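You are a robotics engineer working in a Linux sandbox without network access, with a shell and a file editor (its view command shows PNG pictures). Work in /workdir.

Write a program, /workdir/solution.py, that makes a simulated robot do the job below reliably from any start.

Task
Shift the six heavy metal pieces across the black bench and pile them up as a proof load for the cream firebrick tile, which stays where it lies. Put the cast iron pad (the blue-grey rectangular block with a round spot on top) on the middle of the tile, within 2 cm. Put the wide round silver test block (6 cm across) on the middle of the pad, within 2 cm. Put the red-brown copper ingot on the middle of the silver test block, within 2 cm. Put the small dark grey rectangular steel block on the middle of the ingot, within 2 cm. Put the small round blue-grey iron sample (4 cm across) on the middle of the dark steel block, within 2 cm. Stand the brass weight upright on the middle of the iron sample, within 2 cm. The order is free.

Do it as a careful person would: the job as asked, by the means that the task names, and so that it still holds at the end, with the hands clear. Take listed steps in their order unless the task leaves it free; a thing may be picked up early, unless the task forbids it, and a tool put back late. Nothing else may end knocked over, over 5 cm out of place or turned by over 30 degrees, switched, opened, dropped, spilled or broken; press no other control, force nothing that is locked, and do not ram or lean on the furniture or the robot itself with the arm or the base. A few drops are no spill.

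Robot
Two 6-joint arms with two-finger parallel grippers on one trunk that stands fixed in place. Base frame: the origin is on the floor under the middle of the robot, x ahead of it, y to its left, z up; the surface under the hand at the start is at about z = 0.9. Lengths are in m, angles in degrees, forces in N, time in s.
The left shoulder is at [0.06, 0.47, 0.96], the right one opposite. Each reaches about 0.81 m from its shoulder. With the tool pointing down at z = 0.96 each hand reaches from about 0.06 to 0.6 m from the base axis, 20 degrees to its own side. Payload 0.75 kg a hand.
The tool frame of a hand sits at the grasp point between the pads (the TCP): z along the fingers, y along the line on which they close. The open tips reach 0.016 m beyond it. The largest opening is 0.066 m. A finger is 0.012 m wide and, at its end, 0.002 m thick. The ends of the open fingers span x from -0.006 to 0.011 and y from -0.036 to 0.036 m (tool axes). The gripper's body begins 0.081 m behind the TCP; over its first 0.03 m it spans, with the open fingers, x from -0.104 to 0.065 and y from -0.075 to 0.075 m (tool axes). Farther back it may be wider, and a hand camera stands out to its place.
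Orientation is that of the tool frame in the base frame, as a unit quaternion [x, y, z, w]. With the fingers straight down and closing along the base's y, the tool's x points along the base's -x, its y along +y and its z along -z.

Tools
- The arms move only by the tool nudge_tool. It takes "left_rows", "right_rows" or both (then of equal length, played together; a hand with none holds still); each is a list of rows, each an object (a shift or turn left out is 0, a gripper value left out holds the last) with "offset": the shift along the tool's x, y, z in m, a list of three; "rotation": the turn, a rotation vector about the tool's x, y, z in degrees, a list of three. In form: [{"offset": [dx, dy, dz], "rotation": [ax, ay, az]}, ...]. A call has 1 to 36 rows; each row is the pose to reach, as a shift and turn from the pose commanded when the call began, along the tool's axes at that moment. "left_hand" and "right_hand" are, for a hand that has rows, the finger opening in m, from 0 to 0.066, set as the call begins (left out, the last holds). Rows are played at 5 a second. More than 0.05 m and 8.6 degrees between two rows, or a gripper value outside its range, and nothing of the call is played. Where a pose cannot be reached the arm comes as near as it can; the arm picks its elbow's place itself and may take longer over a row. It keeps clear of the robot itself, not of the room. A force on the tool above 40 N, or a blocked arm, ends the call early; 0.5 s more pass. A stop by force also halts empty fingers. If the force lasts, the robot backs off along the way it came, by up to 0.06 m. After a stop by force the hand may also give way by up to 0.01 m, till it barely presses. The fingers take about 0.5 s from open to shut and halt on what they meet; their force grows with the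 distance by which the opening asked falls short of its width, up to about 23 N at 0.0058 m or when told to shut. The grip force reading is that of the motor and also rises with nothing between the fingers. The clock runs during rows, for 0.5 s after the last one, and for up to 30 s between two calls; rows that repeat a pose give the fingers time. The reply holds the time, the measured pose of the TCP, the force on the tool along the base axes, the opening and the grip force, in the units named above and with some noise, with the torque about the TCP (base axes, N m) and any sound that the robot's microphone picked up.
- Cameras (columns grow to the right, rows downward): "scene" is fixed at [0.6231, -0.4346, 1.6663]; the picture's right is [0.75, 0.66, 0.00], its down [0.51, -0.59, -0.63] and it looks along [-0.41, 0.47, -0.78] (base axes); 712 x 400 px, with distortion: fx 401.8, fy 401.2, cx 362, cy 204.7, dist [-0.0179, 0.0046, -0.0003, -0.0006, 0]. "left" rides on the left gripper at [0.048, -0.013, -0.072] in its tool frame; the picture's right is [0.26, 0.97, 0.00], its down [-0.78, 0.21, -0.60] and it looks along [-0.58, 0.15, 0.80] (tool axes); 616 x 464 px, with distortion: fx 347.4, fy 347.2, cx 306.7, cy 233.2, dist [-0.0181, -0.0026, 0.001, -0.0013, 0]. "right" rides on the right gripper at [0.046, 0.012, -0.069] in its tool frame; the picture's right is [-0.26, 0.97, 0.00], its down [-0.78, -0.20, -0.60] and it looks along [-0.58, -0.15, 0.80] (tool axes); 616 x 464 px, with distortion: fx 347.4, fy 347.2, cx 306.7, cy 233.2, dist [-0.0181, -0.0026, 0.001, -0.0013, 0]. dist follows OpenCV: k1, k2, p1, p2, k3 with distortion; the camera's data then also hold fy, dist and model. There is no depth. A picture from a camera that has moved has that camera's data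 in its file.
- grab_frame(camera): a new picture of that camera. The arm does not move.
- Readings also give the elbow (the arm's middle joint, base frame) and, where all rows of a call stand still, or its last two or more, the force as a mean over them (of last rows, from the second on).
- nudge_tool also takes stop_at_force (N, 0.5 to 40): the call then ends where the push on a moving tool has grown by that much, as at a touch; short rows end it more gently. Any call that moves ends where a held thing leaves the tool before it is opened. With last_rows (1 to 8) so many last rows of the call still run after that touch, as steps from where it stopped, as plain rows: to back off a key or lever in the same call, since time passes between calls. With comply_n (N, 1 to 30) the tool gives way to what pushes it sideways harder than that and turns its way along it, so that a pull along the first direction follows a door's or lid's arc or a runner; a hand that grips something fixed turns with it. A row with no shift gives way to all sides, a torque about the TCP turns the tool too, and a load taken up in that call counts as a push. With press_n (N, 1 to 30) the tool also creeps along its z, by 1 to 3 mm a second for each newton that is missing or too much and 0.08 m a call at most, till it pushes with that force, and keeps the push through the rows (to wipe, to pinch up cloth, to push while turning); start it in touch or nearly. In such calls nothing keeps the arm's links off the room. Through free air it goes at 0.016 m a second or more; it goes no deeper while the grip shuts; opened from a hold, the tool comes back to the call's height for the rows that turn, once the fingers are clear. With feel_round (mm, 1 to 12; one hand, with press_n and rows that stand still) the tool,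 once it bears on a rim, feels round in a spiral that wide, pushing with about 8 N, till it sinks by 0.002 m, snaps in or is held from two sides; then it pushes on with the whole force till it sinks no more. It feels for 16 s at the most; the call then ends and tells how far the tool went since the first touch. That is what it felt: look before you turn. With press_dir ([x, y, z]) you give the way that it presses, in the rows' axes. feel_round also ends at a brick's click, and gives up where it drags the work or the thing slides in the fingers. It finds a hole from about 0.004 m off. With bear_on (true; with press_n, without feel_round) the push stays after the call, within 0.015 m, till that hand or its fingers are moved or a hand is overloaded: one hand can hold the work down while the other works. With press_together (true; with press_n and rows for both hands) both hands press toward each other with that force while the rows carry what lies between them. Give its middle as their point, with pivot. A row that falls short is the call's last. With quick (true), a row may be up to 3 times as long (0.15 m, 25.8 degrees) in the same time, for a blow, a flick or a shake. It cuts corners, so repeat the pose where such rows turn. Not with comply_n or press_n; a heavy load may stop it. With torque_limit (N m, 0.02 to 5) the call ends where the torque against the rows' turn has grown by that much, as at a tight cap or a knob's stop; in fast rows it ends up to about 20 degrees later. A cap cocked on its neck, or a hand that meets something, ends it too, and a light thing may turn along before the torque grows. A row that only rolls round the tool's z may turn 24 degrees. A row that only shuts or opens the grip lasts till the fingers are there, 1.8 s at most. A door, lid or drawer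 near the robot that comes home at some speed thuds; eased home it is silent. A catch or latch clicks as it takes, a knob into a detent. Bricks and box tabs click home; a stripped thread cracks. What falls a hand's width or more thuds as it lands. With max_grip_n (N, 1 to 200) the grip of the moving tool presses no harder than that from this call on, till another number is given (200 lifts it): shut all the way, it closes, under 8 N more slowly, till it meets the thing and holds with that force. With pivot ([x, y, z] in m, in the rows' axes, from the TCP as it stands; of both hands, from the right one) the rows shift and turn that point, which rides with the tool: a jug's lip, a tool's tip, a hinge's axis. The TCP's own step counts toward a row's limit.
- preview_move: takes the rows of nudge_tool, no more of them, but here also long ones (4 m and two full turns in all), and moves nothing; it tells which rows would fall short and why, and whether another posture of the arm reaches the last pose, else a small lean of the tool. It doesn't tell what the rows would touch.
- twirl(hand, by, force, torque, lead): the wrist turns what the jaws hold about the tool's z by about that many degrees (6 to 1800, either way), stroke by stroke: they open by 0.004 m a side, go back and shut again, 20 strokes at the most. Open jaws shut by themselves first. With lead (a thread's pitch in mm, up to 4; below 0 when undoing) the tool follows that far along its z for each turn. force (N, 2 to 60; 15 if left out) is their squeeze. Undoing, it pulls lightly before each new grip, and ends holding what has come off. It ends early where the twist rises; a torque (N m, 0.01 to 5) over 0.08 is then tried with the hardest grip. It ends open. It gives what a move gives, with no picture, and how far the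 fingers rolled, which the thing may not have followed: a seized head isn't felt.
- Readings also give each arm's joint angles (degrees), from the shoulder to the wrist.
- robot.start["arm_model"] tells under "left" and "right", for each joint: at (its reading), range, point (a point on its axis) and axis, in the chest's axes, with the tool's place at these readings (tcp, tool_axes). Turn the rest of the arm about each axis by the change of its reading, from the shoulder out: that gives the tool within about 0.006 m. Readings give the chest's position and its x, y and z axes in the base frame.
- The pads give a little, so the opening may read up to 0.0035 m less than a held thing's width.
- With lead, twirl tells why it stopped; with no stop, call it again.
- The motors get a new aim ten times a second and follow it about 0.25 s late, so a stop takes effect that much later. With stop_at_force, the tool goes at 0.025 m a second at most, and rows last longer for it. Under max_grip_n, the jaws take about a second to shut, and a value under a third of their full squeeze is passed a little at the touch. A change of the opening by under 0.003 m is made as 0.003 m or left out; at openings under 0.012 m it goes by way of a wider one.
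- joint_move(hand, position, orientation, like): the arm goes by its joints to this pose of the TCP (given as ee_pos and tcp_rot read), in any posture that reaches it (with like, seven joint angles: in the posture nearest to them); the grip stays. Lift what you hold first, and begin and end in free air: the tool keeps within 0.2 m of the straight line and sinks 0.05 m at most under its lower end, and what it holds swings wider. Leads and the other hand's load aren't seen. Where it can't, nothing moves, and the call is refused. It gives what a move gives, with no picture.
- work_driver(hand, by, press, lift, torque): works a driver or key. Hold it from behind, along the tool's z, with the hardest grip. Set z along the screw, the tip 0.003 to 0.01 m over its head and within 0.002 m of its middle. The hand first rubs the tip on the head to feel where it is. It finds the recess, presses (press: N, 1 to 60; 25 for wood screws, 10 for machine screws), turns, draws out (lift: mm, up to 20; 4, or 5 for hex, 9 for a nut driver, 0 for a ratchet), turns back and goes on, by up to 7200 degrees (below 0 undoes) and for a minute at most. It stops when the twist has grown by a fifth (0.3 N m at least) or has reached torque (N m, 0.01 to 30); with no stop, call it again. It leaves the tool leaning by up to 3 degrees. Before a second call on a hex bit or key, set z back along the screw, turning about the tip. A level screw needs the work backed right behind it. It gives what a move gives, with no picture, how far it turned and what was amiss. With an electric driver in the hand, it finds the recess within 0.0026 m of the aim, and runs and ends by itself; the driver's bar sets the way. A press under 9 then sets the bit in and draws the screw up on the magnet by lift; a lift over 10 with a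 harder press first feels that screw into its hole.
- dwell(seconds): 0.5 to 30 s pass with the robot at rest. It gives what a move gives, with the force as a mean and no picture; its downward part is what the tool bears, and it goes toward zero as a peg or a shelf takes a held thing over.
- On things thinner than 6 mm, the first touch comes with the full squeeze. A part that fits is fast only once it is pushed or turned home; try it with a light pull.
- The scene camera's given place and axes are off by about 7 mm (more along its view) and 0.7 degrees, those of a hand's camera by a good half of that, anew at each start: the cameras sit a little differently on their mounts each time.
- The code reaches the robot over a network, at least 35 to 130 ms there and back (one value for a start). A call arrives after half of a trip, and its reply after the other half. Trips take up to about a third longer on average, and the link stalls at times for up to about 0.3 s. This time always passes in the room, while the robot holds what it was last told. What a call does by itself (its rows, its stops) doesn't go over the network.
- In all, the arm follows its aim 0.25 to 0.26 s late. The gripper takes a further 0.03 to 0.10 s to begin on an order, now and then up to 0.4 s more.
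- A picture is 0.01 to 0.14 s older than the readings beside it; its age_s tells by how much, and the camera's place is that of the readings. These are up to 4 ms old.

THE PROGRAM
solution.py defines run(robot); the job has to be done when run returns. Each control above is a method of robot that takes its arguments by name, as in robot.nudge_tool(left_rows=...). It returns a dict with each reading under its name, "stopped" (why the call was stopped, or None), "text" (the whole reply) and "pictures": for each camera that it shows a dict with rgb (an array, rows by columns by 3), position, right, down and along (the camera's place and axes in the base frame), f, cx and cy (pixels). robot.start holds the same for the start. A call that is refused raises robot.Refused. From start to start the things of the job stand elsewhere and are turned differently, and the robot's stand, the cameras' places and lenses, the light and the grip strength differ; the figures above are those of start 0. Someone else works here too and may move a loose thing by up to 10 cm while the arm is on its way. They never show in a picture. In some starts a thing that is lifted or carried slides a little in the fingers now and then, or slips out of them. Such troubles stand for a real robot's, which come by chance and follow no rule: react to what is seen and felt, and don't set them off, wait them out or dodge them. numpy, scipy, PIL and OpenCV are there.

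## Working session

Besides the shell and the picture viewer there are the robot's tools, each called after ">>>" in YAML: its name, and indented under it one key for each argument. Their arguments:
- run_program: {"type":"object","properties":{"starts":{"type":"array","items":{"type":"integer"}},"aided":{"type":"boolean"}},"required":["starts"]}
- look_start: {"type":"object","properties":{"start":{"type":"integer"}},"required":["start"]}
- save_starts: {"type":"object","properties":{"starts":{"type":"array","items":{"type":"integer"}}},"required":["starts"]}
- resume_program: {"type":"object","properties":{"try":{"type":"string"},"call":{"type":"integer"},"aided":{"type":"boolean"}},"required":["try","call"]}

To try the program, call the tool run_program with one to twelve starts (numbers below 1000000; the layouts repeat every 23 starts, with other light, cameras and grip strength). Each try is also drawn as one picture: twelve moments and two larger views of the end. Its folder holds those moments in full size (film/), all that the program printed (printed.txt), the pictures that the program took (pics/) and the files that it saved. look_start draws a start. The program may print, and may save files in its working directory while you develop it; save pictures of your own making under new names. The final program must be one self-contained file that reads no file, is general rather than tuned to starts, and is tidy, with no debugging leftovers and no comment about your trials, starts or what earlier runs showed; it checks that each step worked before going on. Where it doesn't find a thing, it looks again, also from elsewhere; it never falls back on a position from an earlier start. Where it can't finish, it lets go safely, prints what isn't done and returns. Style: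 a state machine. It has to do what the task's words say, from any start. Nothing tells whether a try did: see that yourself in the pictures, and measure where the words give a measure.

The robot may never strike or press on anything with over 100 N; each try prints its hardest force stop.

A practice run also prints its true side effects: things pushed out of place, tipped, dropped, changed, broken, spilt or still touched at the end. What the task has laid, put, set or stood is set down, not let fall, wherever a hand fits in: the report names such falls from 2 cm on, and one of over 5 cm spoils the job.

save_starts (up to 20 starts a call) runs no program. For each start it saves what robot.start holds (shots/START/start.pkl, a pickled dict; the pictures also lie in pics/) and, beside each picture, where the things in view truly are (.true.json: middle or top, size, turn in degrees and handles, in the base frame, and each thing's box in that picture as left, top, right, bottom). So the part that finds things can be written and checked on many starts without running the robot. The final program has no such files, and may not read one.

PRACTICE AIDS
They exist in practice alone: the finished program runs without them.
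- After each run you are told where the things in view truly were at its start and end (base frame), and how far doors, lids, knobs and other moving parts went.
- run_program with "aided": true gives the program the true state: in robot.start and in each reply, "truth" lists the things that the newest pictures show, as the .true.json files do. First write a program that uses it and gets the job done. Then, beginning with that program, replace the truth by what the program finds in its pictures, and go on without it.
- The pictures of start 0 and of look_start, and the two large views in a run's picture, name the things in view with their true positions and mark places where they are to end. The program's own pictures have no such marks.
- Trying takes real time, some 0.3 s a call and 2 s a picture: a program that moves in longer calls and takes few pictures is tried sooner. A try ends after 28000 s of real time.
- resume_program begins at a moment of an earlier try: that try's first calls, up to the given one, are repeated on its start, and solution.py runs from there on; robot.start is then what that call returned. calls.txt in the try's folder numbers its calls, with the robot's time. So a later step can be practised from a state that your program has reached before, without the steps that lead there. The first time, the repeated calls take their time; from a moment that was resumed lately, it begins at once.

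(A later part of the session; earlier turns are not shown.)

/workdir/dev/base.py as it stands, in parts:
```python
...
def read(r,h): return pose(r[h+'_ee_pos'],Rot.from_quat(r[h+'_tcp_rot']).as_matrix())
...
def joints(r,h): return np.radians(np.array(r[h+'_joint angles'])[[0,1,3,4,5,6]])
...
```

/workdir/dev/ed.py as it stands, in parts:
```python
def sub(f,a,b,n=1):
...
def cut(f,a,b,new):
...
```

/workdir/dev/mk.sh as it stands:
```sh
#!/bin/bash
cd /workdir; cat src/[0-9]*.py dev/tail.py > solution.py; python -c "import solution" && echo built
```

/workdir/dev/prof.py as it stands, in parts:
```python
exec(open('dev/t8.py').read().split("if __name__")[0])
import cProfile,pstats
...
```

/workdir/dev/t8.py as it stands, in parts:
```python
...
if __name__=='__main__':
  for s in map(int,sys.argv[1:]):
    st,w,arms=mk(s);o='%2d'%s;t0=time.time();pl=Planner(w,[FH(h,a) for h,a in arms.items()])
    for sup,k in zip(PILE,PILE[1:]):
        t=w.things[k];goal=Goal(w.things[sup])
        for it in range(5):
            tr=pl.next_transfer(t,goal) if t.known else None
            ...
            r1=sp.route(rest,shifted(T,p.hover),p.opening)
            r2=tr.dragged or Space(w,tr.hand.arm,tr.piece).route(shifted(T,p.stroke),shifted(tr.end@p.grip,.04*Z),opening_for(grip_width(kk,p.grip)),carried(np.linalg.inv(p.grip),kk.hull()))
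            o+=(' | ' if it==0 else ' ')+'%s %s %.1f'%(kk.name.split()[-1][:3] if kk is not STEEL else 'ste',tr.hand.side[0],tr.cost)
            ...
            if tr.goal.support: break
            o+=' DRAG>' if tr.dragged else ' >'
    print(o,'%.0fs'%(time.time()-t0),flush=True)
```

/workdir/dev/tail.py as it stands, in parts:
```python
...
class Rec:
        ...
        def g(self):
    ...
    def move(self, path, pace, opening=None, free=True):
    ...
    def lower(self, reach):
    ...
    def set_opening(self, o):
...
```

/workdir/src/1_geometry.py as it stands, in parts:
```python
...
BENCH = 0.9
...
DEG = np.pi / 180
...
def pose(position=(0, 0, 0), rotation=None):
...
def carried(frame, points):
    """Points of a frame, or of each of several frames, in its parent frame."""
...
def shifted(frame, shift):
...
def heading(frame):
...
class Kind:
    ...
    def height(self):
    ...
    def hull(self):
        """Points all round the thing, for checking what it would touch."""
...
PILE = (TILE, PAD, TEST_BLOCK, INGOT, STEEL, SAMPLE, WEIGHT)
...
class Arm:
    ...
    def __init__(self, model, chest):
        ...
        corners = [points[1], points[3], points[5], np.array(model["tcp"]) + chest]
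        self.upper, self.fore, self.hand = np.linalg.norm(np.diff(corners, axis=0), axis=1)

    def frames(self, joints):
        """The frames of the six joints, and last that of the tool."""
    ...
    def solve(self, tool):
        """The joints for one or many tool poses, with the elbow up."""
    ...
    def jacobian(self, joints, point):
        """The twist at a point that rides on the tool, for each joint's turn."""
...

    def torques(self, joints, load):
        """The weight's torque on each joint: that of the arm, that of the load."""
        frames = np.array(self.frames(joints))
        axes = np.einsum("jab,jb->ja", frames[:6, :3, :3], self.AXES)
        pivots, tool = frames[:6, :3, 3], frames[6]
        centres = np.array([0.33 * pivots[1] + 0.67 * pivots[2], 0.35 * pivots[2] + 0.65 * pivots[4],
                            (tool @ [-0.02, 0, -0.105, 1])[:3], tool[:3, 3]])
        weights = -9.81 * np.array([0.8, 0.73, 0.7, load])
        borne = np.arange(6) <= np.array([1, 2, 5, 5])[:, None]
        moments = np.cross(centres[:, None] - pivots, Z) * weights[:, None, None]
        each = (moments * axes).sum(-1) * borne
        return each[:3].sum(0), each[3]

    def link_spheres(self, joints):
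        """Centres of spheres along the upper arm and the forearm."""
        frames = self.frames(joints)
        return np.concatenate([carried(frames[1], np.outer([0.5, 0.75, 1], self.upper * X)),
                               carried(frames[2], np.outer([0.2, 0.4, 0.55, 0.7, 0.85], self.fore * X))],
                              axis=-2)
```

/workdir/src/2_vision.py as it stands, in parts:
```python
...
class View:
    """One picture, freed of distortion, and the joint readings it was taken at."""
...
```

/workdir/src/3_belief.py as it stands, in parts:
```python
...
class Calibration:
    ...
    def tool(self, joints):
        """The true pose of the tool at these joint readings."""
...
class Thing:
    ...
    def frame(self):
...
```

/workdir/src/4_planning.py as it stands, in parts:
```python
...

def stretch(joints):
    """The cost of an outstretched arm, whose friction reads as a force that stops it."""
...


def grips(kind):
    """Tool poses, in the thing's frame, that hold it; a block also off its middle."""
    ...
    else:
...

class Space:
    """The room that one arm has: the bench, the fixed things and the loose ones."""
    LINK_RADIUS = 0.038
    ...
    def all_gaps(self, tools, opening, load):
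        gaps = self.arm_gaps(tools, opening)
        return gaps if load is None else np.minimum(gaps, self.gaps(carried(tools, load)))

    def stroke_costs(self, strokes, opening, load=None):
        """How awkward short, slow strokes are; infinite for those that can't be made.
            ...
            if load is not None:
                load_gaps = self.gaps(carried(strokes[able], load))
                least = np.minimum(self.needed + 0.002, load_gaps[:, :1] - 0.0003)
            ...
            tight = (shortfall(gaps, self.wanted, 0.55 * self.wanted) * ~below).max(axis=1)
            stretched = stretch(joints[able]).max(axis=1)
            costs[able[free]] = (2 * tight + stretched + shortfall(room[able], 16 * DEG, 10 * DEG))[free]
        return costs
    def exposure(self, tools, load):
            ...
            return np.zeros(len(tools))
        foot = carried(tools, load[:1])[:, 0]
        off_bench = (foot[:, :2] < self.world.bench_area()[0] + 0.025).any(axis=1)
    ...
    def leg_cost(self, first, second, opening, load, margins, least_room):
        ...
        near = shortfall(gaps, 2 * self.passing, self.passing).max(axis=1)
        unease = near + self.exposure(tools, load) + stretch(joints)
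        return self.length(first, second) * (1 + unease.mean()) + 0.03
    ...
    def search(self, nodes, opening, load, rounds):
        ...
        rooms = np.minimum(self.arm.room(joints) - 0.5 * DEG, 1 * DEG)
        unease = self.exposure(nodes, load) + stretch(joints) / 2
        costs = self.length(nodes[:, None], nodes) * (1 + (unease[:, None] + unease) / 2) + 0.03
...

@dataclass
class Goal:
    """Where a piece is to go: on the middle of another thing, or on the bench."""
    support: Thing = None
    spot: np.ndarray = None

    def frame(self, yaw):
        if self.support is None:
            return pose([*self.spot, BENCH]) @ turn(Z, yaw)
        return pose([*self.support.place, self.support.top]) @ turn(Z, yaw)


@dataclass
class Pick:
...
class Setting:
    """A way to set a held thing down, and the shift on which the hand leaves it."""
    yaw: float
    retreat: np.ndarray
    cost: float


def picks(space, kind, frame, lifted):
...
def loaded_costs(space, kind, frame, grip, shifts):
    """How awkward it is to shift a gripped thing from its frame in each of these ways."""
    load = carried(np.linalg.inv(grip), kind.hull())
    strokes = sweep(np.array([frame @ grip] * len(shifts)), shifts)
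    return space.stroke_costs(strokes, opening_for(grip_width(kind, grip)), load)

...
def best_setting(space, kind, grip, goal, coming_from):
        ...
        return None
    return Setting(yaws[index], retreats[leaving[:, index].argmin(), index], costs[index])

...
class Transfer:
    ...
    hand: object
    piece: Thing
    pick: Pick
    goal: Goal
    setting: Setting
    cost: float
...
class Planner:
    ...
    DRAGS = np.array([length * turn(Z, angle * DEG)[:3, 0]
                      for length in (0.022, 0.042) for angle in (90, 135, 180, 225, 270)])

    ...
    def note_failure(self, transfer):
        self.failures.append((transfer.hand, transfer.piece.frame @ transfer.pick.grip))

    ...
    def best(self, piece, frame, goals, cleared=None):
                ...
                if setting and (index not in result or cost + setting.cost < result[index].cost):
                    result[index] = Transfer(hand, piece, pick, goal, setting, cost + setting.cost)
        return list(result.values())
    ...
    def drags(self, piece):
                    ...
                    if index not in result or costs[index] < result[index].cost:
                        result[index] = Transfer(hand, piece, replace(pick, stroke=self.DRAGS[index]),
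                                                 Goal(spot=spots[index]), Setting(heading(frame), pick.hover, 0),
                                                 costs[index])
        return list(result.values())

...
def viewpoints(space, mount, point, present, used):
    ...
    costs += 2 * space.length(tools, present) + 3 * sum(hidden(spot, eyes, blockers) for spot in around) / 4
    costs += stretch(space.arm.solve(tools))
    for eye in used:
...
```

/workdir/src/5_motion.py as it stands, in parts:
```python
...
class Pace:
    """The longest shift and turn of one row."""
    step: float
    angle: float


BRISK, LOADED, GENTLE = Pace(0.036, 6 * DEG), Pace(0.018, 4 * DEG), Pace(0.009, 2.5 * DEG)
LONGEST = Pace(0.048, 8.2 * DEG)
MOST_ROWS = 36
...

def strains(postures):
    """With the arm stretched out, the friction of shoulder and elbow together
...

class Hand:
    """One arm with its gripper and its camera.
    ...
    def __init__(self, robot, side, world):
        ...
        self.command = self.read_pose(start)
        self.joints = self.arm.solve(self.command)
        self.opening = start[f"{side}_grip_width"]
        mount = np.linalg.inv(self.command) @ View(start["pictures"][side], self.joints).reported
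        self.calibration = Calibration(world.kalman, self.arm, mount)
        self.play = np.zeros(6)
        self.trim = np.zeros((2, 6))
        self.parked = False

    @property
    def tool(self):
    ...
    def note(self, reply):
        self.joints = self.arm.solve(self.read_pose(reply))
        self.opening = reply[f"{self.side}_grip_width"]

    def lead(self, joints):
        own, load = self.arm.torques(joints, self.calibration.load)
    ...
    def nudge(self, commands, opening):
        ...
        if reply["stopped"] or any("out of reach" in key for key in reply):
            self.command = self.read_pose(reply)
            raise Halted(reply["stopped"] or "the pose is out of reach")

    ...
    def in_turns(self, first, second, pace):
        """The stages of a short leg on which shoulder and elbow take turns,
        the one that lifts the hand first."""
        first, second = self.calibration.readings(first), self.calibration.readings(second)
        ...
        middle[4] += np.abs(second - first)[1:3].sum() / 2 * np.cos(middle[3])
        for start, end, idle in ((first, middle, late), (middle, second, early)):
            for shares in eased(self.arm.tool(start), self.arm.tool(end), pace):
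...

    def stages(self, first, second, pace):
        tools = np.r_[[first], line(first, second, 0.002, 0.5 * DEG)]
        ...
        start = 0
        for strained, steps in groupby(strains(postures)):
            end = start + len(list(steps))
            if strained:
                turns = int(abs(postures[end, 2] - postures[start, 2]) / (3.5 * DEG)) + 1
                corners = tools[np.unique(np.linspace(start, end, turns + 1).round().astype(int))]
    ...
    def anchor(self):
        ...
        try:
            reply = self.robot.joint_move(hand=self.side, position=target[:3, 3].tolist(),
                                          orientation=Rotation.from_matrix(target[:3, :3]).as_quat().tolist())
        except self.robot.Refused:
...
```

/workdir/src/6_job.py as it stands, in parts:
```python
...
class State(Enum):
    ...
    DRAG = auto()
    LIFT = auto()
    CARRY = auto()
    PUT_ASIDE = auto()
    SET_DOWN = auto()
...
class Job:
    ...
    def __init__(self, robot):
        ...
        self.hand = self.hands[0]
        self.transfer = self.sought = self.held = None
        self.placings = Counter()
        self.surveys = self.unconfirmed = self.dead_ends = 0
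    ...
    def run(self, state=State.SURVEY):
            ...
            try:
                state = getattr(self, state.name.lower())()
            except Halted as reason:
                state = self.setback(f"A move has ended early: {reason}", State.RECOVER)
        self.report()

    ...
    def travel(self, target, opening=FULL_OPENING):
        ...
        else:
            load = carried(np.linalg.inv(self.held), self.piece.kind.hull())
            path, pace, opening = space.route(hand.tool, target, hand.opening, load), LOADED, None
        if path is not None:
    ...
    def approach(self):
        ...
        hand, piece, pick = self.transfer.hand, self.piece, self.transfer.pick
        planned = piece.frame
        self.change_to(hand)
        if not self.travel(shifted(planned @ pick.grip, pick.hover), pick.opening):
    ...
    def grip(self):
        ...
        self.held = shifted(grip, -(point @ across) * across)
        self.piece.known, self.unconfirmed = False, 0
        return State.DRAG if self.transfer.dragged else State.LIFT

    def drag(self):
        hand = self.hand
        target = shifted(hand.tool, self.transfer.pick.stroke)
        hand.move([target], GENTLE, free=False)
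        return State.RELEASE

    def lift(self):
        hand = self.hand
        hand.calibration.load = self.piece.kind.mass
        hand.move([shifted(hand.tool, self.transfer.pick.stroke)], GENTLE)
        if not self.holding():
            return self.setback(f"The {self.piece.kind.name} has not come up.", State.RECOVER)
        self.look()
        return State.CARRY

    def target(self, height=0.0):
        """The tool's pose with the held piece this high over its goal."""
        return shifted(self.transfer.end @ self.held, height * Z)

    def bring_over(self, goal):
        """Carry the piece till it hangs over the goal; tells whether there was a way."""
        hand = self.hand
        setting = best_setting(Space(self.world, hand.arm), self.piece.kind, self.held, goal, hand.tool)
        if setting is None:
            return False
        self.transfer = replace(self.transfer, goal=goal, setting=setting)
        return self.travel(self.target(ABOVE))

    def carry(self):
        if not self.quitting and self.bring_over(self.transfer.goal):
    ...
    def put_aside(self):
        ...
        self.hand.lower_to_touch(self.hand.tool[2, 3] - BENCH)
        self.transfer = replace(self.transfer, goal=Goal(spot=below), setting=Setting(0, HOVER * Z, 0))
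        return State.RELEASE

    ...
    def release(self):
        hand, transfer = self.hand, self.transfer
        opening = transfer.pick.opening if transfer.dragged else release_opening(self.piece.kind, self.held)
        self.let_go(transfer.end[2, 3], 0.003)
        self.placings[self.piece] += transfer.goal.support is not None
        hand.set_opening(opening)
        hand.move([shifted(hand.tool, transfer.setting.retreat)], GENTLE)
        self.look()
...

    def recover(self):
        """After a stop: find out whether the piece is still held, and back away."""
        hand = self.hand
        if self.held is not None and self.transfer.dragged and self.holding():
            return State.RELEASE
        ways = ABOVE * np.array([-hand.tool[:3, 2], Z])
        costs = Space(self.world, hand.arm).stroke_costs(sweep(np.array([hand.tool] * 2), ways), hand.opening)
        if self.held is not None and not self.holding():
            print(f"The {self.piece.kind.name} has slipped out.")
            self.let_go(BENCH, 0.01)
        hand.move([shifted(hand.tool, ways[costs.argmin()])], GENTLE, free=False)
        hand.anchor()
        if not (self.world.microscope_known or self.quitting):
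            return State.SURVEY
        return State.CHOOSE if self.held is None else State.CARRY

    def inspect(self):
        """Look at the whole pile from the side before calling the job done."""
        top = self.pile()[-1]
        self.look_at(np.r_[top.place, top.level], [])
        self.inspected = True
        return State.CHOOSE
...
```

```bash
cd /workdir; cat dev/ed.py; python - <<'E'
exec(open('dev/ed.py').read())
cut(G,'    def torques(self, joints, load):','    def link_spheres','''    def torques(self, joints, load):
        """The weight's torque on each joint: that of the arm, that of the load."""
        frames = np.stack(self.frames(joints), axis=-3)
        axes = np.einsum("...jab,jb->...ja", frames[..., :6, :3, :3], self.AXES)
        pivots = frames[..., :6, :3, 3]
        links = np.array([[0, 0.33, 0.67, 0, 0, 0], [0, 0, 0.35, 0, 0.65, 0]]) @ pivots
        hand_and_load = carried(frames[..., 6, :, :], np.array([[-0.02, 0, -0.105], [0, 0, 0]]))
        centres = np.concatenate([links, hand_and_load], axis=-2)
        weights = -9.81 * np.array([0.8, 0.73, 0.7, load])
        borne = np.arange(6) <= np.array([1, 2, 5, 5])[:, None]
        moments = np.cross(centres[..., None, :] - pivots[..., None, :, :], Z) * weights[:, None, None]
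        each = (moments * axes[..., None, :, :]).sum(-1) * borne
        return each[..., :3, :].sum(-2), each[..., 3, :]

    def burden(self, joints, load):
        """The torque of all that weighs on the shoulder. Beyond its strength it can't rise."""
        return -sum(self.torques(joints, load))[..., 1]

''')
sub(G,'''np.linalg.norm(np.diff(corners, axis=0), axis=1)
''','''np.linalg.norm(np.diff(corners, axis=0), axis=1)
        self.strength = 11.4
''')
cut(P,'def stretch(joints):','def grips(kind)','')
sub(P,'''class Space:
''','''@dataclass
class Load:
    """Points round a gripped thing, in the tool's frame, and the mass that the hand bears."""
    points: np.ndarray
    mass: float


def load_of(kind, grip, lifted=True):
    return Load(carried(np.linalg.inv(grip), kind.hull()), kind.mass * lifted)


class Space:
''')
sub(P,'''self.gaps(carried(tools, load)))

''','''self.gaps(carried(tools, load.points)))

    def effort(self, joints, load=None):
        """The cost of an outstretched arm: its friction reads as a force that
        stops it, and its shoulder may be too weak for the load."""
        cost = shortfall(joints[..., 2], 60 * DEG, 6 * DEG)
        if load is None:
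            return cost
        return cost + shortfall(self.arm.strength - self.arm.burden(joints, load.mass), 0.7, 0.16)

''')
sub(P,'carried(strokes[able], load))','carried(strokes[able], load.points))')
sub(P,'''            stretched = stretch(joints[able]).max(axis=1)
            costs[able[free]] = (2 * tight + stretched + ''','''            effort = self.effort(joints[able], load).max(axis=1)
            costs[able[free]] = (2 * tight + effort + ''')
sub(P,'carried(tools, load[:1])','carried(tools, load.points[:1])')
sub(P,'self.exposure(tools, load) + stretch(joints)','self.exposure(tools, load) + self.effort(joints, load)')
sub(P,'self.exposure(nodes, load) + stretch(joints) / 2','self.exposure(nodes, load) + self.effort(joints, load) / 2')
sub(P,'costs += stretch(space.arm.solve(tools))','costs += space.effort(space.arm.solve(tools))')
sub(P,'''    load = carried(np.linalg.inv(grip), kind.hull())
    strokes = sweep(np.array([frame @ grip] * len(shifts)), shifts)
''','''    load = load_of(kind, grip, lifted=shifts[:, 2].any())
    strokes = sweep(np.array([frame @ grip] * len(shifts)), shifts)
''')
sub(P,'''    load = carried(np.linalg.inv(grip), kind.hull())
    costs = space.stroke_costs(sweep(tools, ABOVE * Z), opening, load)
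''','''    costs = space.stroke_costs(sweep(tools, ABOVE * Z), opening, load_of(kind, grip))
''')
sub(P,'for length in (0.022, 0.042)','for length in (0.022, 0.045, 0.08)')
sub(J,'''            load = carried(np.linalg.inv(self.held), self.piece.kind.hull())
''','''            load = load_of(self.piece.kind, self.held)
''')
s=open('dev/t8.py').read()
s=s.replace("carried(np.linalg.inv(p.grip),kk.hull()))","load_of(kk,p.grip))").replace("' DRAG>' if","' DRAG%s>'%(1000*p.stroke[:2]).round() if").replace("    for sup,k in zip(PILE,PILE[1:]):\n","    for sup,k in zip(PILE,PILE[1:]):\n        if only and k.name.split()[-1][:3] not in only and k.name[:3] not in only: g=Goal(w.things[sup]).frame(0);w.things[k].put(g,g[2,3],.001);continue\n").replace("  for s in map(int,sys.argv[1:]):","  only=[a for a in sys.argv[1:] if not a.isdigit()]\n  for s in [int(a) for a in sys.argv[1:] if a.isdigit()]:")
open('dev/t8.py','w').write(s)
E
export OMP_NUM_THREADS=1 OPENBLAS_NUM_THREADS=1; (timeout 500 python dev/t8.py ing wei 0 5 7 12 16 > /tmp/a.txt & timeout 500 python dev/t8.py ing wei 20 21 22 > /tmp/b.txt; wait; cat /tmp/a.txt /tmp/b.txt)
```

```text
def sub(f,a,b,n=1):
    s=open(f).read()
    assert s.count(a)>=1 and (n==0 or s.count(a)==n),(f,s.count(a),a[:70])
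    open(f,'w').write(s.replace(a,b))
def cut(f,a,b,new):
    s=open(f).read();i=s.index(a);j=s.index(b,i+1) if b else len(s)
    assert s.count(a)==1,(s.count(a),a)
    open(f,'w').write(s[:i]+new+s[j:])
G,V,B,P,M,J=['/workdir/src/'+n for n in('1_geometry.py','2_vision.py','3_belief.py','4_planning.py','5_motion.py','6_job.py')]
 0 | ing r 0.8 t20 G10.2/9.0 | wei r 4.1 t40 G11.0/7.1 1s
 5 | ing r 1.4 t30 G10.2/9.1 | wei r 2.6 t40 G10.7/7.7 0s
 7 | ing r 5.0 t50 G11.0/8.2 | wei r 1.5 t30 G10.3/8.1 1s
12 | ing r 2.7 t40 G10.8/10.1 | wei r 4.8 t60 B51 G12.3/10.5 DRAG[-57. -57.]> wei r 2.7 t40 G10.8/9.1 3s
16 | ing r 0.7 t20 | wei r 3.3 t40 G11.0/8.3 1s
20 | ing r 16.1 t60 B42 G11.8/11.1 DRAG[-57.  57.]> ing r 1.2 t50 B57 G11.2/9.6 DRAG[-80.   0.]> ing r 1.0 t20 | wei r 1.7 t60 G11.8/10.1 DRAG[-57. -57.]> wei r 2.6 t40 G10.6/8.9 9s
21 | ing r 4.8 t50 B49 G11.3/9.6 DRAG[-80.   0.]> ing r 1.5 t30 | wei r 1.3 t60 G11.7/10.1 DRAG[-57. -57.]> wei r 2.6 t40 G10.3/9.0 13s
22 | ing r 1.0 t20 G10.1/9.7 | wei r 4.5 t40 G11.1/8.6 1s
```

```bash
cd /workdir; python - <<'E'
exec(open('dev/ed.py').read())
# planning
sub(P,'''    """Where a piece is to go: on the middle of another thing, or on the bench."""
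    support: Thing = None
    spot: np.ndarray = None
''','''    """Where a piece is to go: on the middle of another thing, or on a spot."""
    support: Thing = None
    spot: np.ndarray = None
    level: float = BENCH
''')
sub(P,'pose([*self.spot, BENCH]) @ turn','pose([*self.spot, self.level]) @ turn')
sub(P,'''    """A way to set a held thing down, and the shift on which the hand leaves it."""
    yaw: float
    retreat: np.ndarray
    cost: float
''','''    """A way to set a held thing down, and the shift on which the hand leaves it."""
    yaw: float
    opening: float
    retreat: np.ndarray
    cost: float = 0.0
''')
sub(P,'Setting(yaws[index], retreats[','Setting(yaws[index], opening, retreats[')
sub(P,'''    piece: Thing
    pick: Pick
''','''    piece: Thing
    start: np.ndarray
    pick: Pick
''')
sub(P,'transfer.piece.frame @ transfer.pick.grip))','transfer.start @ transfer.pick.grip))')
sub(P,'Transfer(hand, piece, pick, goal, setting, cost + setting.cost)','Transfer(hand, piece, frame, pick, goal, setting, cost + setting.cost)')
sub(P,'''                        result[index] = Transfer(hand, piece, replace(pick, stroke=self.DRAGS[index]),
                                                 Goal(spot=spots[index]), Setting(heading(frame), pick.hover, 0),
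                                                 costs[index])
''','''                        result[index] = Transfer(hand, piece, frame, replace(pick, stroke=self.DRAGS[index]),
                                                 Goal(spot=spots[index]),
                                                 Setting(heading(frame), pick.opening, pick.hover), costs[index])
''')
# motion
sub(M,'''    """The longest shift and turn of one row."""
    step: float
    angle: float


BRISK, LOADED, GENTLE = Pace(0.036, 6 * DEG), Pace(0.018, 4 * DEG), Pace(0.009, 2.5 * DEG)
''','''    """The longest shift and turn of one row, and whether the hand must keep its height."""
    step: float
    angle: float
    level: bool = False


BRISK, LOADED, GENTLE = Pace(0.036, 6 * DEG), Pace(0.018, 4 * DEG), Pace(0.009, 2.5 * DEG)
SLIDING = Pace(0.006, 2.5 * DEG, level=True)
''')
cut(M,'def strains(postures):','class Hand:','')
sub(M,'''        self.parked = False

    @property''','''        self.caution = 0.0
        self.parked = False
        self.note(start)

    @property''')
sub(M,'''        self.joints = self.arm.solve(self.command)
        self.opening = start[f"{side}_grip_width"]
        mount = np.linalg.inv(self.command) @ View(start["pictures"][side], self.joints).reported
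''','''        self.note(start)
        mount = np.linalg.inv(self.command) @ View(start["pictures"][side], self.joints).reported
''')
sub(M,'''        self.parked = False
        self.note(start)
''','''        self.parked = False
''')
sub(M,'''        self.opening = reply[f"{self.side}_grip_width"]
''','''        self.opening = reply[f"{self.side}_grip_width"]
        self.angles = list(reply[f"{self.side}_joint angles"])
''')
sub(M,'''            self.command = self.read_pose(reply)
            raise''','''            self.command, self.play = self.read_pose(reply), np.zeros(6)
            if "force" in (reply["stopped"] or ""):
                self.caution = min(self.caution + 3 * DEG, 12 * DEG)
            raise''')
sub(M,'''        the one that lifts the hand first."""''','''        the one that lifts the hand first. Between the turns the wrist keeps
        the hand's slant, or else its height."""''')
sub(M,'''        for start, end, idle in ((first''','''        if pace.level:
            tools = self.arm.tool(np.array([first, middle, second]))
            rate = self.arm.jacobian(middle, tools[1, :3, 3])[2, 4]
            middle[4] += (tools[::2, 2, 3].mean() - tools[1, 2, 3]) * rate / (rate ** 2 + 0.04 ** 2)
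        for start, end, idle in ((first''')
sub(M,'''    def stages(self, first''','''    def strains(self, postures):
        """With the arm stretched out, the friction of shoulder and elbow together
        reads as a force that stops the arm. Tells for each step whether it would."""
        pitch, bend = np.diff(postures[:, 1:3], axis=0).T
        return (pitch * bend > 0) & (postures[:-1, 2] < np.where(bend > 0, 54, 47) * DEG + self.caution)

    def stages(self, first''')
sub(M,'groupby(strains(postures))','groupby(self.strains(postures))')
sub(M,'/ (3.5 * DEG)) + 1','/ DEG / (2.2 if pace.level else 3.5)) + 1')
sub(M,'''            reply = self.robot.joint_move(hand=self.side, position=target[:3, 3].tolist(),
''','''            reply = self.robot.joint_move(hand=self.side, position=target[:3, 3].tolist(), like=self.angles,
''')
# job
sub(J,'''    LIFT = auto()
''','''    LIFT = auto()
    PUT_BACK = auto()
''')
sub(J,'''        self.transfer = self.sought = self.held = None
''','''        self.previous = self.transfer = self.sought = self.held = None
''')
sub(J,'''                state = getattr(self, state.name.lower())()
            except Halted as reason:
                state = self.setback(f"A move has ended early: {reason}", State.RECOVER)
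''','''                following = getattr(self, state.name.lower())()
            except Halted as reason:
                following = self.setback(f"A move has ended early: {reason}", State.RECOVER)
            self.previous, state = state, following
''')
cut(J,'    def drag(self):','    def target(self','''    def drag(self):
        self.hand.move([shifted(self.hand.tool, self.transfer.pick.stroke)], SLIDING, free=False)
        return State.RELEASE

    def lift(self):
        hand, name = self.hand, self.piece.kind.name
        hand.calibration.load = self.piece.kind.mass
        target = shifted(hand.tool, self.transfer.pick.stroke)
        hand.move([target], GENTLE)
        if not self.holding():
            return self.setback(f"The {name} has not come up.", State.RECOVER)
        if hand.miss(target)[2] > ABOVE / 2:
            return self.setback(f"The arm has not raised the {name}.", State.PUT_BACK)
        self.look()
        return State.CARRY

    def put_back(self):
        """The piece has not come away: leave it where it lay, to plan anew."""
        hand, transfer = self.hand, self.transfer
        self.planner.note_failure(transfer)
        if not transfer.dragged:
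            burden = hand.arm.burden(hand.joints, self.piece.kind.mass)
            hand.arm.strength = np.clip(burden - 0.2, 10.6, hand.arm.strength)
            hand.move([transfer.start @ self.held], GENTLE, free=False)
        self.transfer = replace(transfer, goal=Goal(spot=transfer.start[:2, 3], level=transfer.start[2, 3]),
                                setting=Setting(heading(transfer.start), transfer.pick.opening, transfer.pick.hover))
        return State.RELEASE

''')
sub(J,'''        self.transfer = replace(self.transfer, goal=Goal(spot=below), setting=Setting(0, HOVER * Z, 0))
''','''        setting = Setting(0, release_opening(self.piece.kind, self.held), HOVER * Z)
        self.transfer = replace(self.transfer, goal=Goal(spot=below), setting=setting)
''')
sub(J,'''        opening = transfer.pick.opening if transfer.dragged else release_opening(self.piece.kind, self.held)
''','')
sub(J,'hand.set_opening(opening)\n        hand.move([shifted(hand.tool, transfer.setting','hand.set_opening(transfer.setting.opening)\n        hand.move([shifted(hand.tool, transfer.setting')
cut(J,'    def recover(self):','    def inspect(self','''    def recover(self):
        """After a stop: find out whether the piece is still held, and back away from what is near."""
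        hand = self.hand
        if self.held is not None and not self.holding():
            print(f"The {self.piece.kind.name} has slipped out.")
            self.let_go(BENCH, 0.01)
        hand.anchor()
        if self.held is not None and self.previous in (State.DRAG, State.LIFT):
            return State.PUT_BACK
        space = Space(self.world, hand.arm)
        load = None if self.held is None else load_of(self.piece.kind, self.held)
        near = (space.all_gaps(hand.tool[None], hand.opening, load) < space.passing).any()
        if near and self.previous is not State.RECOVER:
            ways = ABOVE * np.array([-hand.tool[:3, 2], Z])
            costs = space.stroke_costs(sweep(np.array([hand.tool] * 2), ways), hand.opening, load)
            hand.move([shifted(hand.tool, ways[costs.argmin()])], GENTLE, free=False)
        if not (self.world.microscope_known or self.quitting):
            return State.SURVEY
        return State.CHOOSE if self.held is None else State.CARRY

''')
sub(J,'''        planned = piece.frame
        self.change_to(hand)''','''        planned = self.transfer.start
        self.change_to(hand)''')
E
grep -n "transfer.start\|self.held = shifted" src/6_job.py; bash dev/mk.sh; cat dev/sm.py
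```

```text
212:        planned = self.transfer.start
266:        self.held = shifted(grip, -(point @ across) * across)
293:            hand.move([transfer.start @ self.held], GENTLE, free=False)
294:        self.transfer = replace(transfer, goal=Goal(spot=transfer.start[:2, 3], level=transfer.start[2, 3]),
295:                                setting=Setting(heading(transfer.start), transfer.pick.opening, transfer.pick.hover))
built
import sys,glob,re
for d in sys.argv[1:]:
  for f in sorted(glob.glob(f'/workdir/runs/{d}*/trace.txt')):
    T=open(f).read().split('\n');print(f.split('/')[-2],T[[i for i,l in enumerate(T) if l.startswith('==')][-1]])
    for i,l in enumerate(T):
        if l.startswith('==') : n=l.split()[2]
        if l.startswith('!!') or 'Error' in l: print('   ',n,l[:170])
        elif l.startswith('  plan') and (float(l.split('cost')[1].split()[0])>5 or l.endswith(']')): print('   ',n,l[:170])
```

```bash
cd /workdir; python - <<'E'
exec(open('dev/ed.py').read())
sub(J,'''        self.piece.known, self.unconfirmed = False, 0
''','''        self.transfer = replace(self.transfer, start=self.piece.frame)
        self.piece.known, self.unconfirmed = False, 0
''')
E
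bash dev/mk.sh
```

```text
built
```

>>> run_program:
  starts: [12,20,21,22,11,14]

```text
start 12: the program ran to its end; ended at 456 s after 249 calls; force stops 0; side effects: none; picture: runs/018_start12/film.png
truly, at the start (base frame, m): cast iron pad middle [0.42, -0.148, 0.91], turned -90.0 degrees; firebrick tile middle [0.349, 0.015, 0.916], turned -120.0 degrees; hardness test block middle [0.344, 0.135, 0.907], turned 96.0 degrees; copper ingot sample middle [0.511, -0.098, 0.911], turned -90.0 degrees; steel block middle [0.356, 0.215, 0.912], turned 78.0 degrees; spark sample middle [0.293, 0.256, 0.909], turned -74.0 degrees; brass weight middle [0.566, 0.029, 0.929], turned -158.0 degrees; metallurgical microscope photo button middle [0.384, 0.198, 0.946], slid to -0.0 (shut 0.0, open 0.004); metallurgical microscope power switch middle [0.385, 0.15, 0.941], turned to -0.0 degrees (shut 0.0, open 24.0); microscope lamp knob middle [0.379, 0.26, 0.94], turned to 0.0 degrees (shut 0.0, open 120.0); focus knob middle [0.46, 0.11, 0.948], turned to 0.0 degrees (shut 0.0, open 270.0); specimen mount middle [0.32, 0.361, 0.91], turned -110.0 degrees; objective turret middle [0.617, 0.208, 1.017], turned to 0.0 degrees (shut 0.0, open 120.0); dishes drawer middle [0.515, 0.17, 0.764], slid to 0.0 (shut 0.0, open 0.44)
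truly, at the end (base frame, m): cast iron pad middle [0.35, 0.016, 0.942], turned -121.0 degrees; firebrick tile middle [0.349, 0.015, 0.916], turned -120.0 degrees; hardness test block middle [0.354, 0.018, 0.959], turned 80.0 degrees; copper ingot sample middle [0.355, 0.018, 0.978], turned -90.0 degrees; steel block middle [0.355, 0.018, 1.001], turned 60.0 degrees; spark sample middle [0.355, 0.017, 1.023], turned -75.0 degrees; brass weight middle [0.355, 0.018, 1.061], turned -143.0 degrees; specimen mount middle [0.32, 0.361, 0.91], turned -110.0 degrees; microscope lamp knob middle [0.379, 0.26, 0.94], turned to 0.0 degrees (shut 0.0, open 120.0); metallurgical microscope photo button middle [0.384, 0.198, 0.946], slid to -0.0 (shut 0.0, open 0.004); metallurgical microscope power switch middle [0.385, 0.15, 0.941], turned to -0.0 degrees (shut 0.0, open 24.0)
truly, parts that move: metallurgical microscope photo button slides from 0 (shut) to 4 (open) mm: -0 at the start, -0 to -0 on the way, -0 at the end; metallurgical microscope power switch turns from 0 (shut) to 24 (open) degrees: -0 at the start, -0 to -0 on the way, -0 at the end; microscope lamp knob turns from 0 (shut) to 120 (open) degrees: 0 at the start, 0 to 0 on the way, 0 at the end; focus knob turns from 0 (shut) to 270 (open) degrees: 0 at the start, 0 to 0 on the way, 0 at the end; objective turret turns from 0 (shut) to 120 (open) degrees: 0 at the start, 0 to 0 on the way, 0 at the end; dishes drawer slides from 0 (shut) to 440 (open) mm: 0 at the start, 0 to 0 on the way, 0 at the end; specimen dryer heat switch turns from 0 (shut) to 24 (open) degrees: -0 at the start, -0 to -0 on the way, -0 at the end; specimen dryer power switch turns from 0 (shut) to 24 (open) degrees: -0 at the start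, -0 to -0 on the way, -0 at the end
The pile is complete.

start 20: the program ran to its end; ended at 769 s after 384 calls; force stops 0; side effects: none; picture: runs/018_start20/film.png
truly, at the start (base frame, m): cast iron pad middle [0.431, -0.241, 0.91], turned -90.0 degrees; firebrick tile middle [0.403, -0.054, 0.916], turned 151.0 degrees; hardness test block middle [0.398, 0.05, 0.907], turned -90.0 degrees; copper ingot sample middle [0.615, -0.206, 0.911], turned -90.0 degrees; steel block middle [0.343, 0.117, 0.912], turned 12.0 degrees; spark sample middle [0.387, 0.183, 0.909], turned -106.0 degrees; brass weight middle [0.585, -0.029, 0.929], turned 140.0 degrees; metallurgical microscope photo button middle [0.434, 0.148, 0.946], slid to -0.0 (shut 0.0, open 0.004); metallurgical microscope power switch middle [0.435, 0.1, 0.941], turned to -0.0 degrees (shut 0.0, open 24.0); microscope lamp knob middle [0.429, 0.21, 0.94], turned to 0.0 degrees (shut 0.0, open 120.0); specimen mount middle [0.403, 0.28, 0.91], turned -110.0 degrees; focus knob middle [0.51, 0.06, 0.948], turned to 0.0 degrees (shut 0.0, open 270.0); objective turret middle [0.667, 0.158, 1.017], turned to 0.0 degrees (shut 0.0, open 120.0)
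truly, at the end (base frame, m): cast iron pad middle [0.403, -0.055, 0.942], turned -90.0 degrees; firebrick tile middle [0.403, -0.054, 0.916], turned 151.0 degrees; hardness test block middle [0.403, -0.055, 0.959], turned -105.0 degrees; copper ingot sample middle [0.403, -0.057, 0.978], turned -70.0 degrees; steel block middle [0.404, -0.058, 1.001], turned -40.0 degrees; spark sample middle [0.403, -0.056, 1.023], turned -177.0 degrees; brass weight middle [0.404, -0.055, 1.061], turned 154.0 degrees; specimen mount middle [0.403, 0.28, 0.91], turned -110.0 degrees; microscope lamp knob middle [0.429, 0.21, 0.94], turned to 0.0 degrees (shut 0.0, open 120.0)
truly, parts that move: metallurgical microscope photo button slides from 0 (shut) to 4 (open) mm: -0 at the start, -0 to -0 on the way, -0 at the end; metallurgical microscope power switch turns from 0 (shut) to 24 (open) degrees: -0 at the start, -0 to -0 on the way, -0 at the end; microscope lamp knob turns from 0 (shut) to 120 (open) degrees: 0 at the start, 0 to 0 on the way, 0 at the end; focus knob turns from 0 (shut) to 270 (open) degrees: 0 at the start, 0 to 0 on the way, 0 at the end; objective turret turns from 0 (shut) to 120 (open) degrees: 0 at the start, 0 to 0 on the way, 0 at the end; specimen dryer heat switch turns from 0 (shut) to 24 (open) degrees: -0 at the start, -0 to -0 on the way, -0 at the end; specimen dryer power switch turns from 0 (shut) to 24 (open) degrees: -0 at the start, -0 to -0 on the way, -0 at the end; ultrasonic bath power switch turns from 0 (shut) to 24 (open) degrees: -0 at the start, -0 to -0 on the way, -0 at the end
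The copper ingot does not show where it is expected.
The copper ingot does not show where it is expected.
The steel block does not show where it is expected.
The steel block does not show where it is expected.
The pile is complete.

start 21: the program ran to its end; ended at 785 s after 361 calls; force stops 0; side effects: none; picture: runs/018_start21/film.png
truly, at the start (base frame, m): cast iron pad middle [0.442, -0.23, 0.91], turned -90.0 degrees; firebrick tile middle [0.458, -0.091, 0.916], turned -27.0 degrees; hardness test block middle [0.403, 0.032, 0.907], turned 5.0 degrees; copper ingot sample middle [0.594, -0.234, 0.911], turned -90.0 degrees; steel block middle [0.45, 0.105, 0.912], turned -4.0 degrees; spark sample middle [0.451, 0.183, 0.909], turned 33.0 degrees; brass weight middle [0.674, -0.176, 0.929], turned 170.0 degrees; metallurgical microscope photo button middle [0.484, 0.098, 0.946], slid to -0.0 (shut 0.0, open 0.004); metallurgical microscope power switch middle [0.485, 0.05, 0.941], turned to -0.0 degrees (shut 0.0, open 24.0); microscope lamp knob middle [0.479, 0.16, 0.94], turned to 0.0 degrees (shut 0.0, open 120.0); specimen mount middle [0.42, 0.252, 0.91], turned -110.0 degrees; focus knob middle [0.56, 0.01, 0.948], turned to 0.0 degrees (shut 0.0, open 270.0)
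truly, at the end (base frame, m): cast iron pad middle [0.459, -0.09, 0.942], turned -162.0 degrees; firebrick tile middle [0.458, -0.091, 0.916], turned -27.0 degrees; hardness test block middle [0.461, -0.09, 0.959], turned -9.0 degrees; copper ingot sample middle [0.461, -0.089, 0.978], turned -105.0 degrees; steel block middle [0.46, -0.087, 1.001], turned -90.0 degrees; spark sample middle [0.46, -0.089, 1.023], turned 18.0 degrees; brass weight middle [0.46, -0.089, 1.061], turned -159.0 degrees; specimen mount middle [0.42, 0.252, 0.91], turned -110.0 degrees
truly, parts that move: metallurgical microscope photo button slides from 0 (shut) to 4 (open) mm: -0 at the start, -0 to -0 on the way, -0 at the end; metallurgical microscope power switch turns from 0 (shut) to 24 (open) degrees: -0 at the start, -0 to -0 on the way, -0 at the end; microscope lamp knob turns from 0 (shut) to 120 (open) degrees: 0 at the start, 0 to 0 on the way, 0 at the end; focus knob turns from 0 (shut) to 270 (open) degrees: 0 at the start, 0 to 0 on the way, 0 at the end; specimen dryer heat switch turns from 0 (shut) to 24 (open) degrees: -0 at the start, -0 to -0 on the way, -0 at the end; specimen dryer power switch turns from 0 (shut) to 24 (open) degrees: -0 at the start, -0 to -0 on the way, -0 at the end; ultrasonic bath power switch turns from 0 (shut) to 24 (open) degrees: -0 at the start, -0 to -0 on the way, -0 at the end; ultrasonic bath start button slides from 0 (shut) to 4 (open) mm: -0 at the start, -0 to -0 on the way, -0 at the end
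The steel block does not show where it is expected.
The pile is complete.

start 22: the program ran to its end; ended at 550 s after 289 calls; force stops 0; side effects: none; picture: runs/018_start22/film.png
truly, at the start (base frame, m): cast iron pad middle [0.431, -0.205, 0.91], turned -90.0 degrees; firebrick tile middle [0.428, -0.084, 0.916], turned 25.0 degrees; hardness test block middle [0.455, 0.025, 0.907], turned 77.0 degrees; copper ingot sample middle [0.528, -0.236, 0.911], turned -90.0 degrees; steel block middle [0.454, 0.112, 0.912], turned 56.0 degrees; spark sample middle [0.435, 0.192, 0.909], turned -178.0 degrees; brass weight middle [0.595, -0.108, 0.929], turned -1.0 degrees; metallurgical microscope photo button middle [0.484, 0.098, 0.946], slid to -0.0 (shut 0.0, open 0.004); microscope lamp knob middle [0.479, 0.16, 0.94], turned to 0.0 degrees (shut 0.0, open 120.0); metallurgical microscope power switch middle [0.485, 0.05, 0.941], turned to -0.0 degrees (shut 0.0, open 24.0); specimen mount middle [0.42, 0.265, 0.91], turned -110.0 degrees; focus knob middle [0.56, 0.01, 0.948], turned to 0.0 degrees (shut 0.0, open 270.0); specimen dryer heat switch middle [0.555, 0.42, 0.943], turned to -0.0 degrees (shut 0.0, open 24.0)
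truly, at the end (base frame, m): cast iron pad middle [0.43, -0.084, 0.942], turned -141.0 degrees; firebrick tile middle [0.428, -0.084, 0.916], turned 25.0 degrees; hardness test block middle [0.429, -0.082, 0.959], turned 71.0 degrees; copper ingot sample middle [0.429, -0.081, 0.978], turned -105.0 degrees; steel block middle [0.429, -0.081, 1.001], turned 75.0 degrees; spark sample middle [0.43, -0.08, 1.023], turned 168.0 degrees; brass weight middle [0.43, -0.078, 1.061], turned 29.0 degrees; specimen dryer power switch middle [0.555, 0.47, 0.943], turned to -0.0 degrees (shut 0.0, open 24.0); ultrasonic bath power switch middle [0.544, 0.597, 0.945], turned to -0.0 degrees (shut 0.0, open 24.0); specimen mount middle [0.42, 0.265, 0.91], turned -110.0 degrees; specimen dryer heat switch middle [0.555, 0.42, 0.943], turned to -0.0 degrees (shut 0.0, open 24.0); bath timer knob middle [0.538, 0.695, 0.943], turned to 0.0 degrees (shut 0.0, open 120.0)
truly, parts that move: metallurgical microscope photo button slides from 0 (shut) to 4 (open) mm: -0 at the start, -0 to -0 on the way, -0 at the end; microscope lamp knob turns from 0 (shut) to 120 (open) degrees: 0 at the start, 0 to 0 on the way, 0 at the end; metallurgical microscope power switch turns from 0 (shut) to 24 (open) degrees: -0 at the start, -0 to -0 on the way, -0 at the end; focus knob turns from 0 (shut) to 270 (open) degrees: 0 at the start, 0 to 0 on the way, 0 at the end; specimen dryer heat switch turns from 0 (shut) to 24 (open) degrees: -0 at the start, -0 to -0 on the way, -0 at the end; specimen dryer power switch turns from 0 (shut) to 24 (open) degrees: -0 at the start, -0 to -0 on the way, -0 at the end; ultrasonic bath power switch turns from 0 (shut) to 24 (open) degrees: -0 at the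 start, -0 to -0 on the way, -0 at the end; bath timer knob turns from 0 (shut) to 120 (open) degrees: 0 at the start, 0 to 0 on the way, 0 at the end
The steel block does not show where it is expected.
The pile is complete.

start 11: the program ran to its end; ended at 584 s after 325 calls; force stops 0; side effects: none; picture: runs/018_start11/film.png
truly, at the start (base frame, m): cast iron pad middle [0.386, -0.288, 0.91], turned -90.0 degrees; firebrick tile middle [0.391, -0.136, 0.916], turned 78.0 degrees; hardness test block middle [0.35, -0.001, 0.907], turned 155.0 degrees; copper ingot sample middle [0.444, -0.325, 0.911], turned -90.0 degrees; steel block middle [0.41, 0.155, 0.912], turned -82.0 degrees; spark sample middle [0.342, 0.17, 0.909], turned -161.0 degrees; brass weight middle [0.479, -0.118, 0.929], turned -78.0 degrees; metallurgical microscope photo button middle [0.434, 0.048, 0.946], slid to -0.0 (shut 0.0, open 0.004); metallurgical microscope power switch middle [0.435, 0.0, 0.941], turned to -0.0 degrees (shut 0.0, open 24.0); microscope lamp knob middle [0.429, 0.11, 0.94], turned to 0.0 degrees (shut 0.0, open 120.0); focus knob middle [0.51, -0.04, 0.948], turned to 0.0 degrees (shut 0.0, open 270.0); specimen mount middle [0.37, 0.241, 0.91], turned -110.0 degrees; objective turret middle [0.667, 0.058, 1.017], turned to 0.0 degrees (shut 0.0, open 120.0); dishes drawer middle [0.565, 0.02, 0.764], slid to 0.0 (shut 0.0, open 0.44)
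truly, at the end (base frame, m): cast iron pad middle [0.389, -0.137, 0.942], turned -102.0 degrees; firebrick tile middle [0.391, -0.136, 0.916], turned 78.0 degrees; hardness test block middle [0.389, -0.137, 0.959], turned 147.0 degrees; copper ingot sample middle [0.39, -0.136, 0.978], turned -105.0 degrees; steel block middle [0.39, -0.135, 1.001], turned -104.0 degrees; spark sample middle [0.39, -0.134, 1.023], turned 139.0 degrees; brass weight middle [0.389, -0.134, 1.061], turned -78.0 degrees; bath timer knob middle [0.488, 0.645, 0.943], turned to 0.0 degrees (shut 0.0, open 120.0); specimen mount middle [0.37, 0.241, 0.91], turned -110.0 degrees
truly, parts that move: metallurgical microscope photo button slides from 0 (shut) to 4 (open) mm: -0 at the start, -0 to -0 on the way, -0 at the end; metallurgical microscope power switch turns from 0 (shut) to 24 (open) degrees: -0 at the start, -0 to -0 on the way, -0 at the end; microscope lamp knob turns from 0 (shut) to 120 (open) degrees: 0 at the start, 0 to 0 on the way, 0 at the end; focus knob turns from 0 (shut) to 270 (open) degrees: 0 at the start, 0 to 0 on the way, 0 at the end; objective turret turns from 0 (shut) to 120 (open) degrees: 0 at the start, 0 to 0 on the way, 0 at the end; dishes drawer slides from 0 (shut) to 440 (open) mm: 0 at the start, 0 to 0 on the way, 0 at the end; specimen dryer heat switch turns from 0 (shut) to 24 (open) degrees: -0 at the start, -0 to -0 on the way, -0 at the end; specimen dryer power switch turns from 0 (shut) to 24 (open) degrees: -0 at the start, -0 to -0 on the way, -0 at the end
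A move has ended early: the pose is out of reach
The pile is complete.

start 14: the program ran to its end; ended at 424 s after 234 calls; force stops 0; side effects: none; picture: runs/018_start14/film.png
truly, at the start (base frame, m): cast iron pad middle [0.399, -0.083, 0.91], turned -90.0 degrees; firebrick tile middle [0.309, -0.047, 0.916], turned 97.0 degrees; hardness test block middle [0.32, 0.074, 0.907], turned -167.0 degrees; copper ingot sample middle [0.486, -0.22, 0.911], turned -90.0 degrees; steel block middle [0.341, 0.173, 0.912], turned 153.0 degrees; spark sample middle [0.353, 0.238, 0.909], turned 12.0 degrees; brass weight middle [0.538, -0.079, 0.929], turned 64.0 degrees; metallurgical microscope photo button middle [0.385, 0.098, 0.946], slid to -0.0 (shut 0.0, open 0.004); microscope lamp knob middle [0.379, 0.16, 0.94], turned to 0.0 degrees (shut 0.0, open 120.0); metallurgical microscope power switch middle [0.385, 0.05, 0.941], turned to -0.0 degrees (shut 0.0, open 24.0); focus knob middle [0.46, 0.01, 0.948], turned to 0.0 degrees (shut 0.0, open 270.0); specimen mount middle [0.32, 0.302, 0.91], turned -110.0 degrees; objective turret middle [0.617, 0.108, 1.017], turned to 0.0 degrees (shut 0.0, open 120.0); specimen dryer heat switch middle [0.455, 0.42, 0.943], turned to -0.0 degrees (shut 0.0, open 24.0); dishes drawer middle [0.515, 0.07, 0.764], slid to 0.0 (shut 0.0, open 0.44); specimen dryer power switch middle [0.455, 0.47, 0.943], turned to -0.0 degrees (shut 0.0, open 24.0)
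truly, at the end (base frame, m): cast iron pad middle [0.31, -0.047, 0.942], turned -83.0 degrees; firebrick tile middle [0.309, -0.047, 0.916], turned 97.0 degrees; hardness test block middle [0.311, -0.048, 0.959], turned -172.0 degrees; copper ingot sample middle [0.312, -0.048, 0.978], turned -91.0 degrees; steel block middle [0.313, -0.049, 1.001], turned 135.0 degrees; spark sample middle [0.314, -0.051, 1.023], turned 27.0 degrees; brass weight middle [0.314, -0.047, 1.061], turned 97.0 degrees; specimen dryer power switch middle [0.455, 0.47, 0.943], turned to -0.0 degrees (shut 0.0, open 24.0); ultrasonic bath power switch middle [0.444, 0.597, 0.945], turned to -0.0 degrees (shut 0.0, open 24.0); specimen dryer heat switch middle [0.455, 0.42, 0.943], turned to -0.0 degrees (shut 0.0, open 24.0); specimen mount middle [0.32, 0.302, 0.91], turned -110.0 degrees; bath timer knob middle [0.438, 0.695, 0.943], turned to 0.0 degrees (shut 0.0, open 120.0); microscope lamp knob middle [0.379, 0.16, 0.94], turned to 0.0 degrees (shut 0.0, open 120.0)
truly, parts that move: metallurgical microscope photo button slides from 0 (shut) to 4 (open) mm: -0 at the start, -0 to -0 on the way, -0 at the end; microscope lamp knob turns from 0 (shut) to 120 (open) degrees: 0 at the start, 0 to 0 on the way, 0 at the end; metallurgical microscope power switch turns from 0 (shut) to 24 (open) degrees: -0 at the start, -0 to -0 on the way, -0 at the end; focus knob turns from 0 (shut) to 270 (open) degrees: 0 at the start, 0 to 0 on the way, 0 at the end; objective turret turns from 0 (shut) to 120 (open) degrees: 0 at the start, 0 to 0 on the way, 0 at the end; specimen dryer heat switch turns from 0 (shut) to 24 (open) degrees: -0 at the start, -0 to -0 on the way, -0 at the end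; dishes drawer slides from 0 (shut) to 440 (open) mm: 0 at the start, 0 to 0 on the way, 0 at the end; specimen dryer power switch turns from 0 (shut) to 24 (open) degrees: -0 at the start, -0 to -0 on the way, -0 at the end
The copper ingot does not show where it is expected.
The pile is complete.
```

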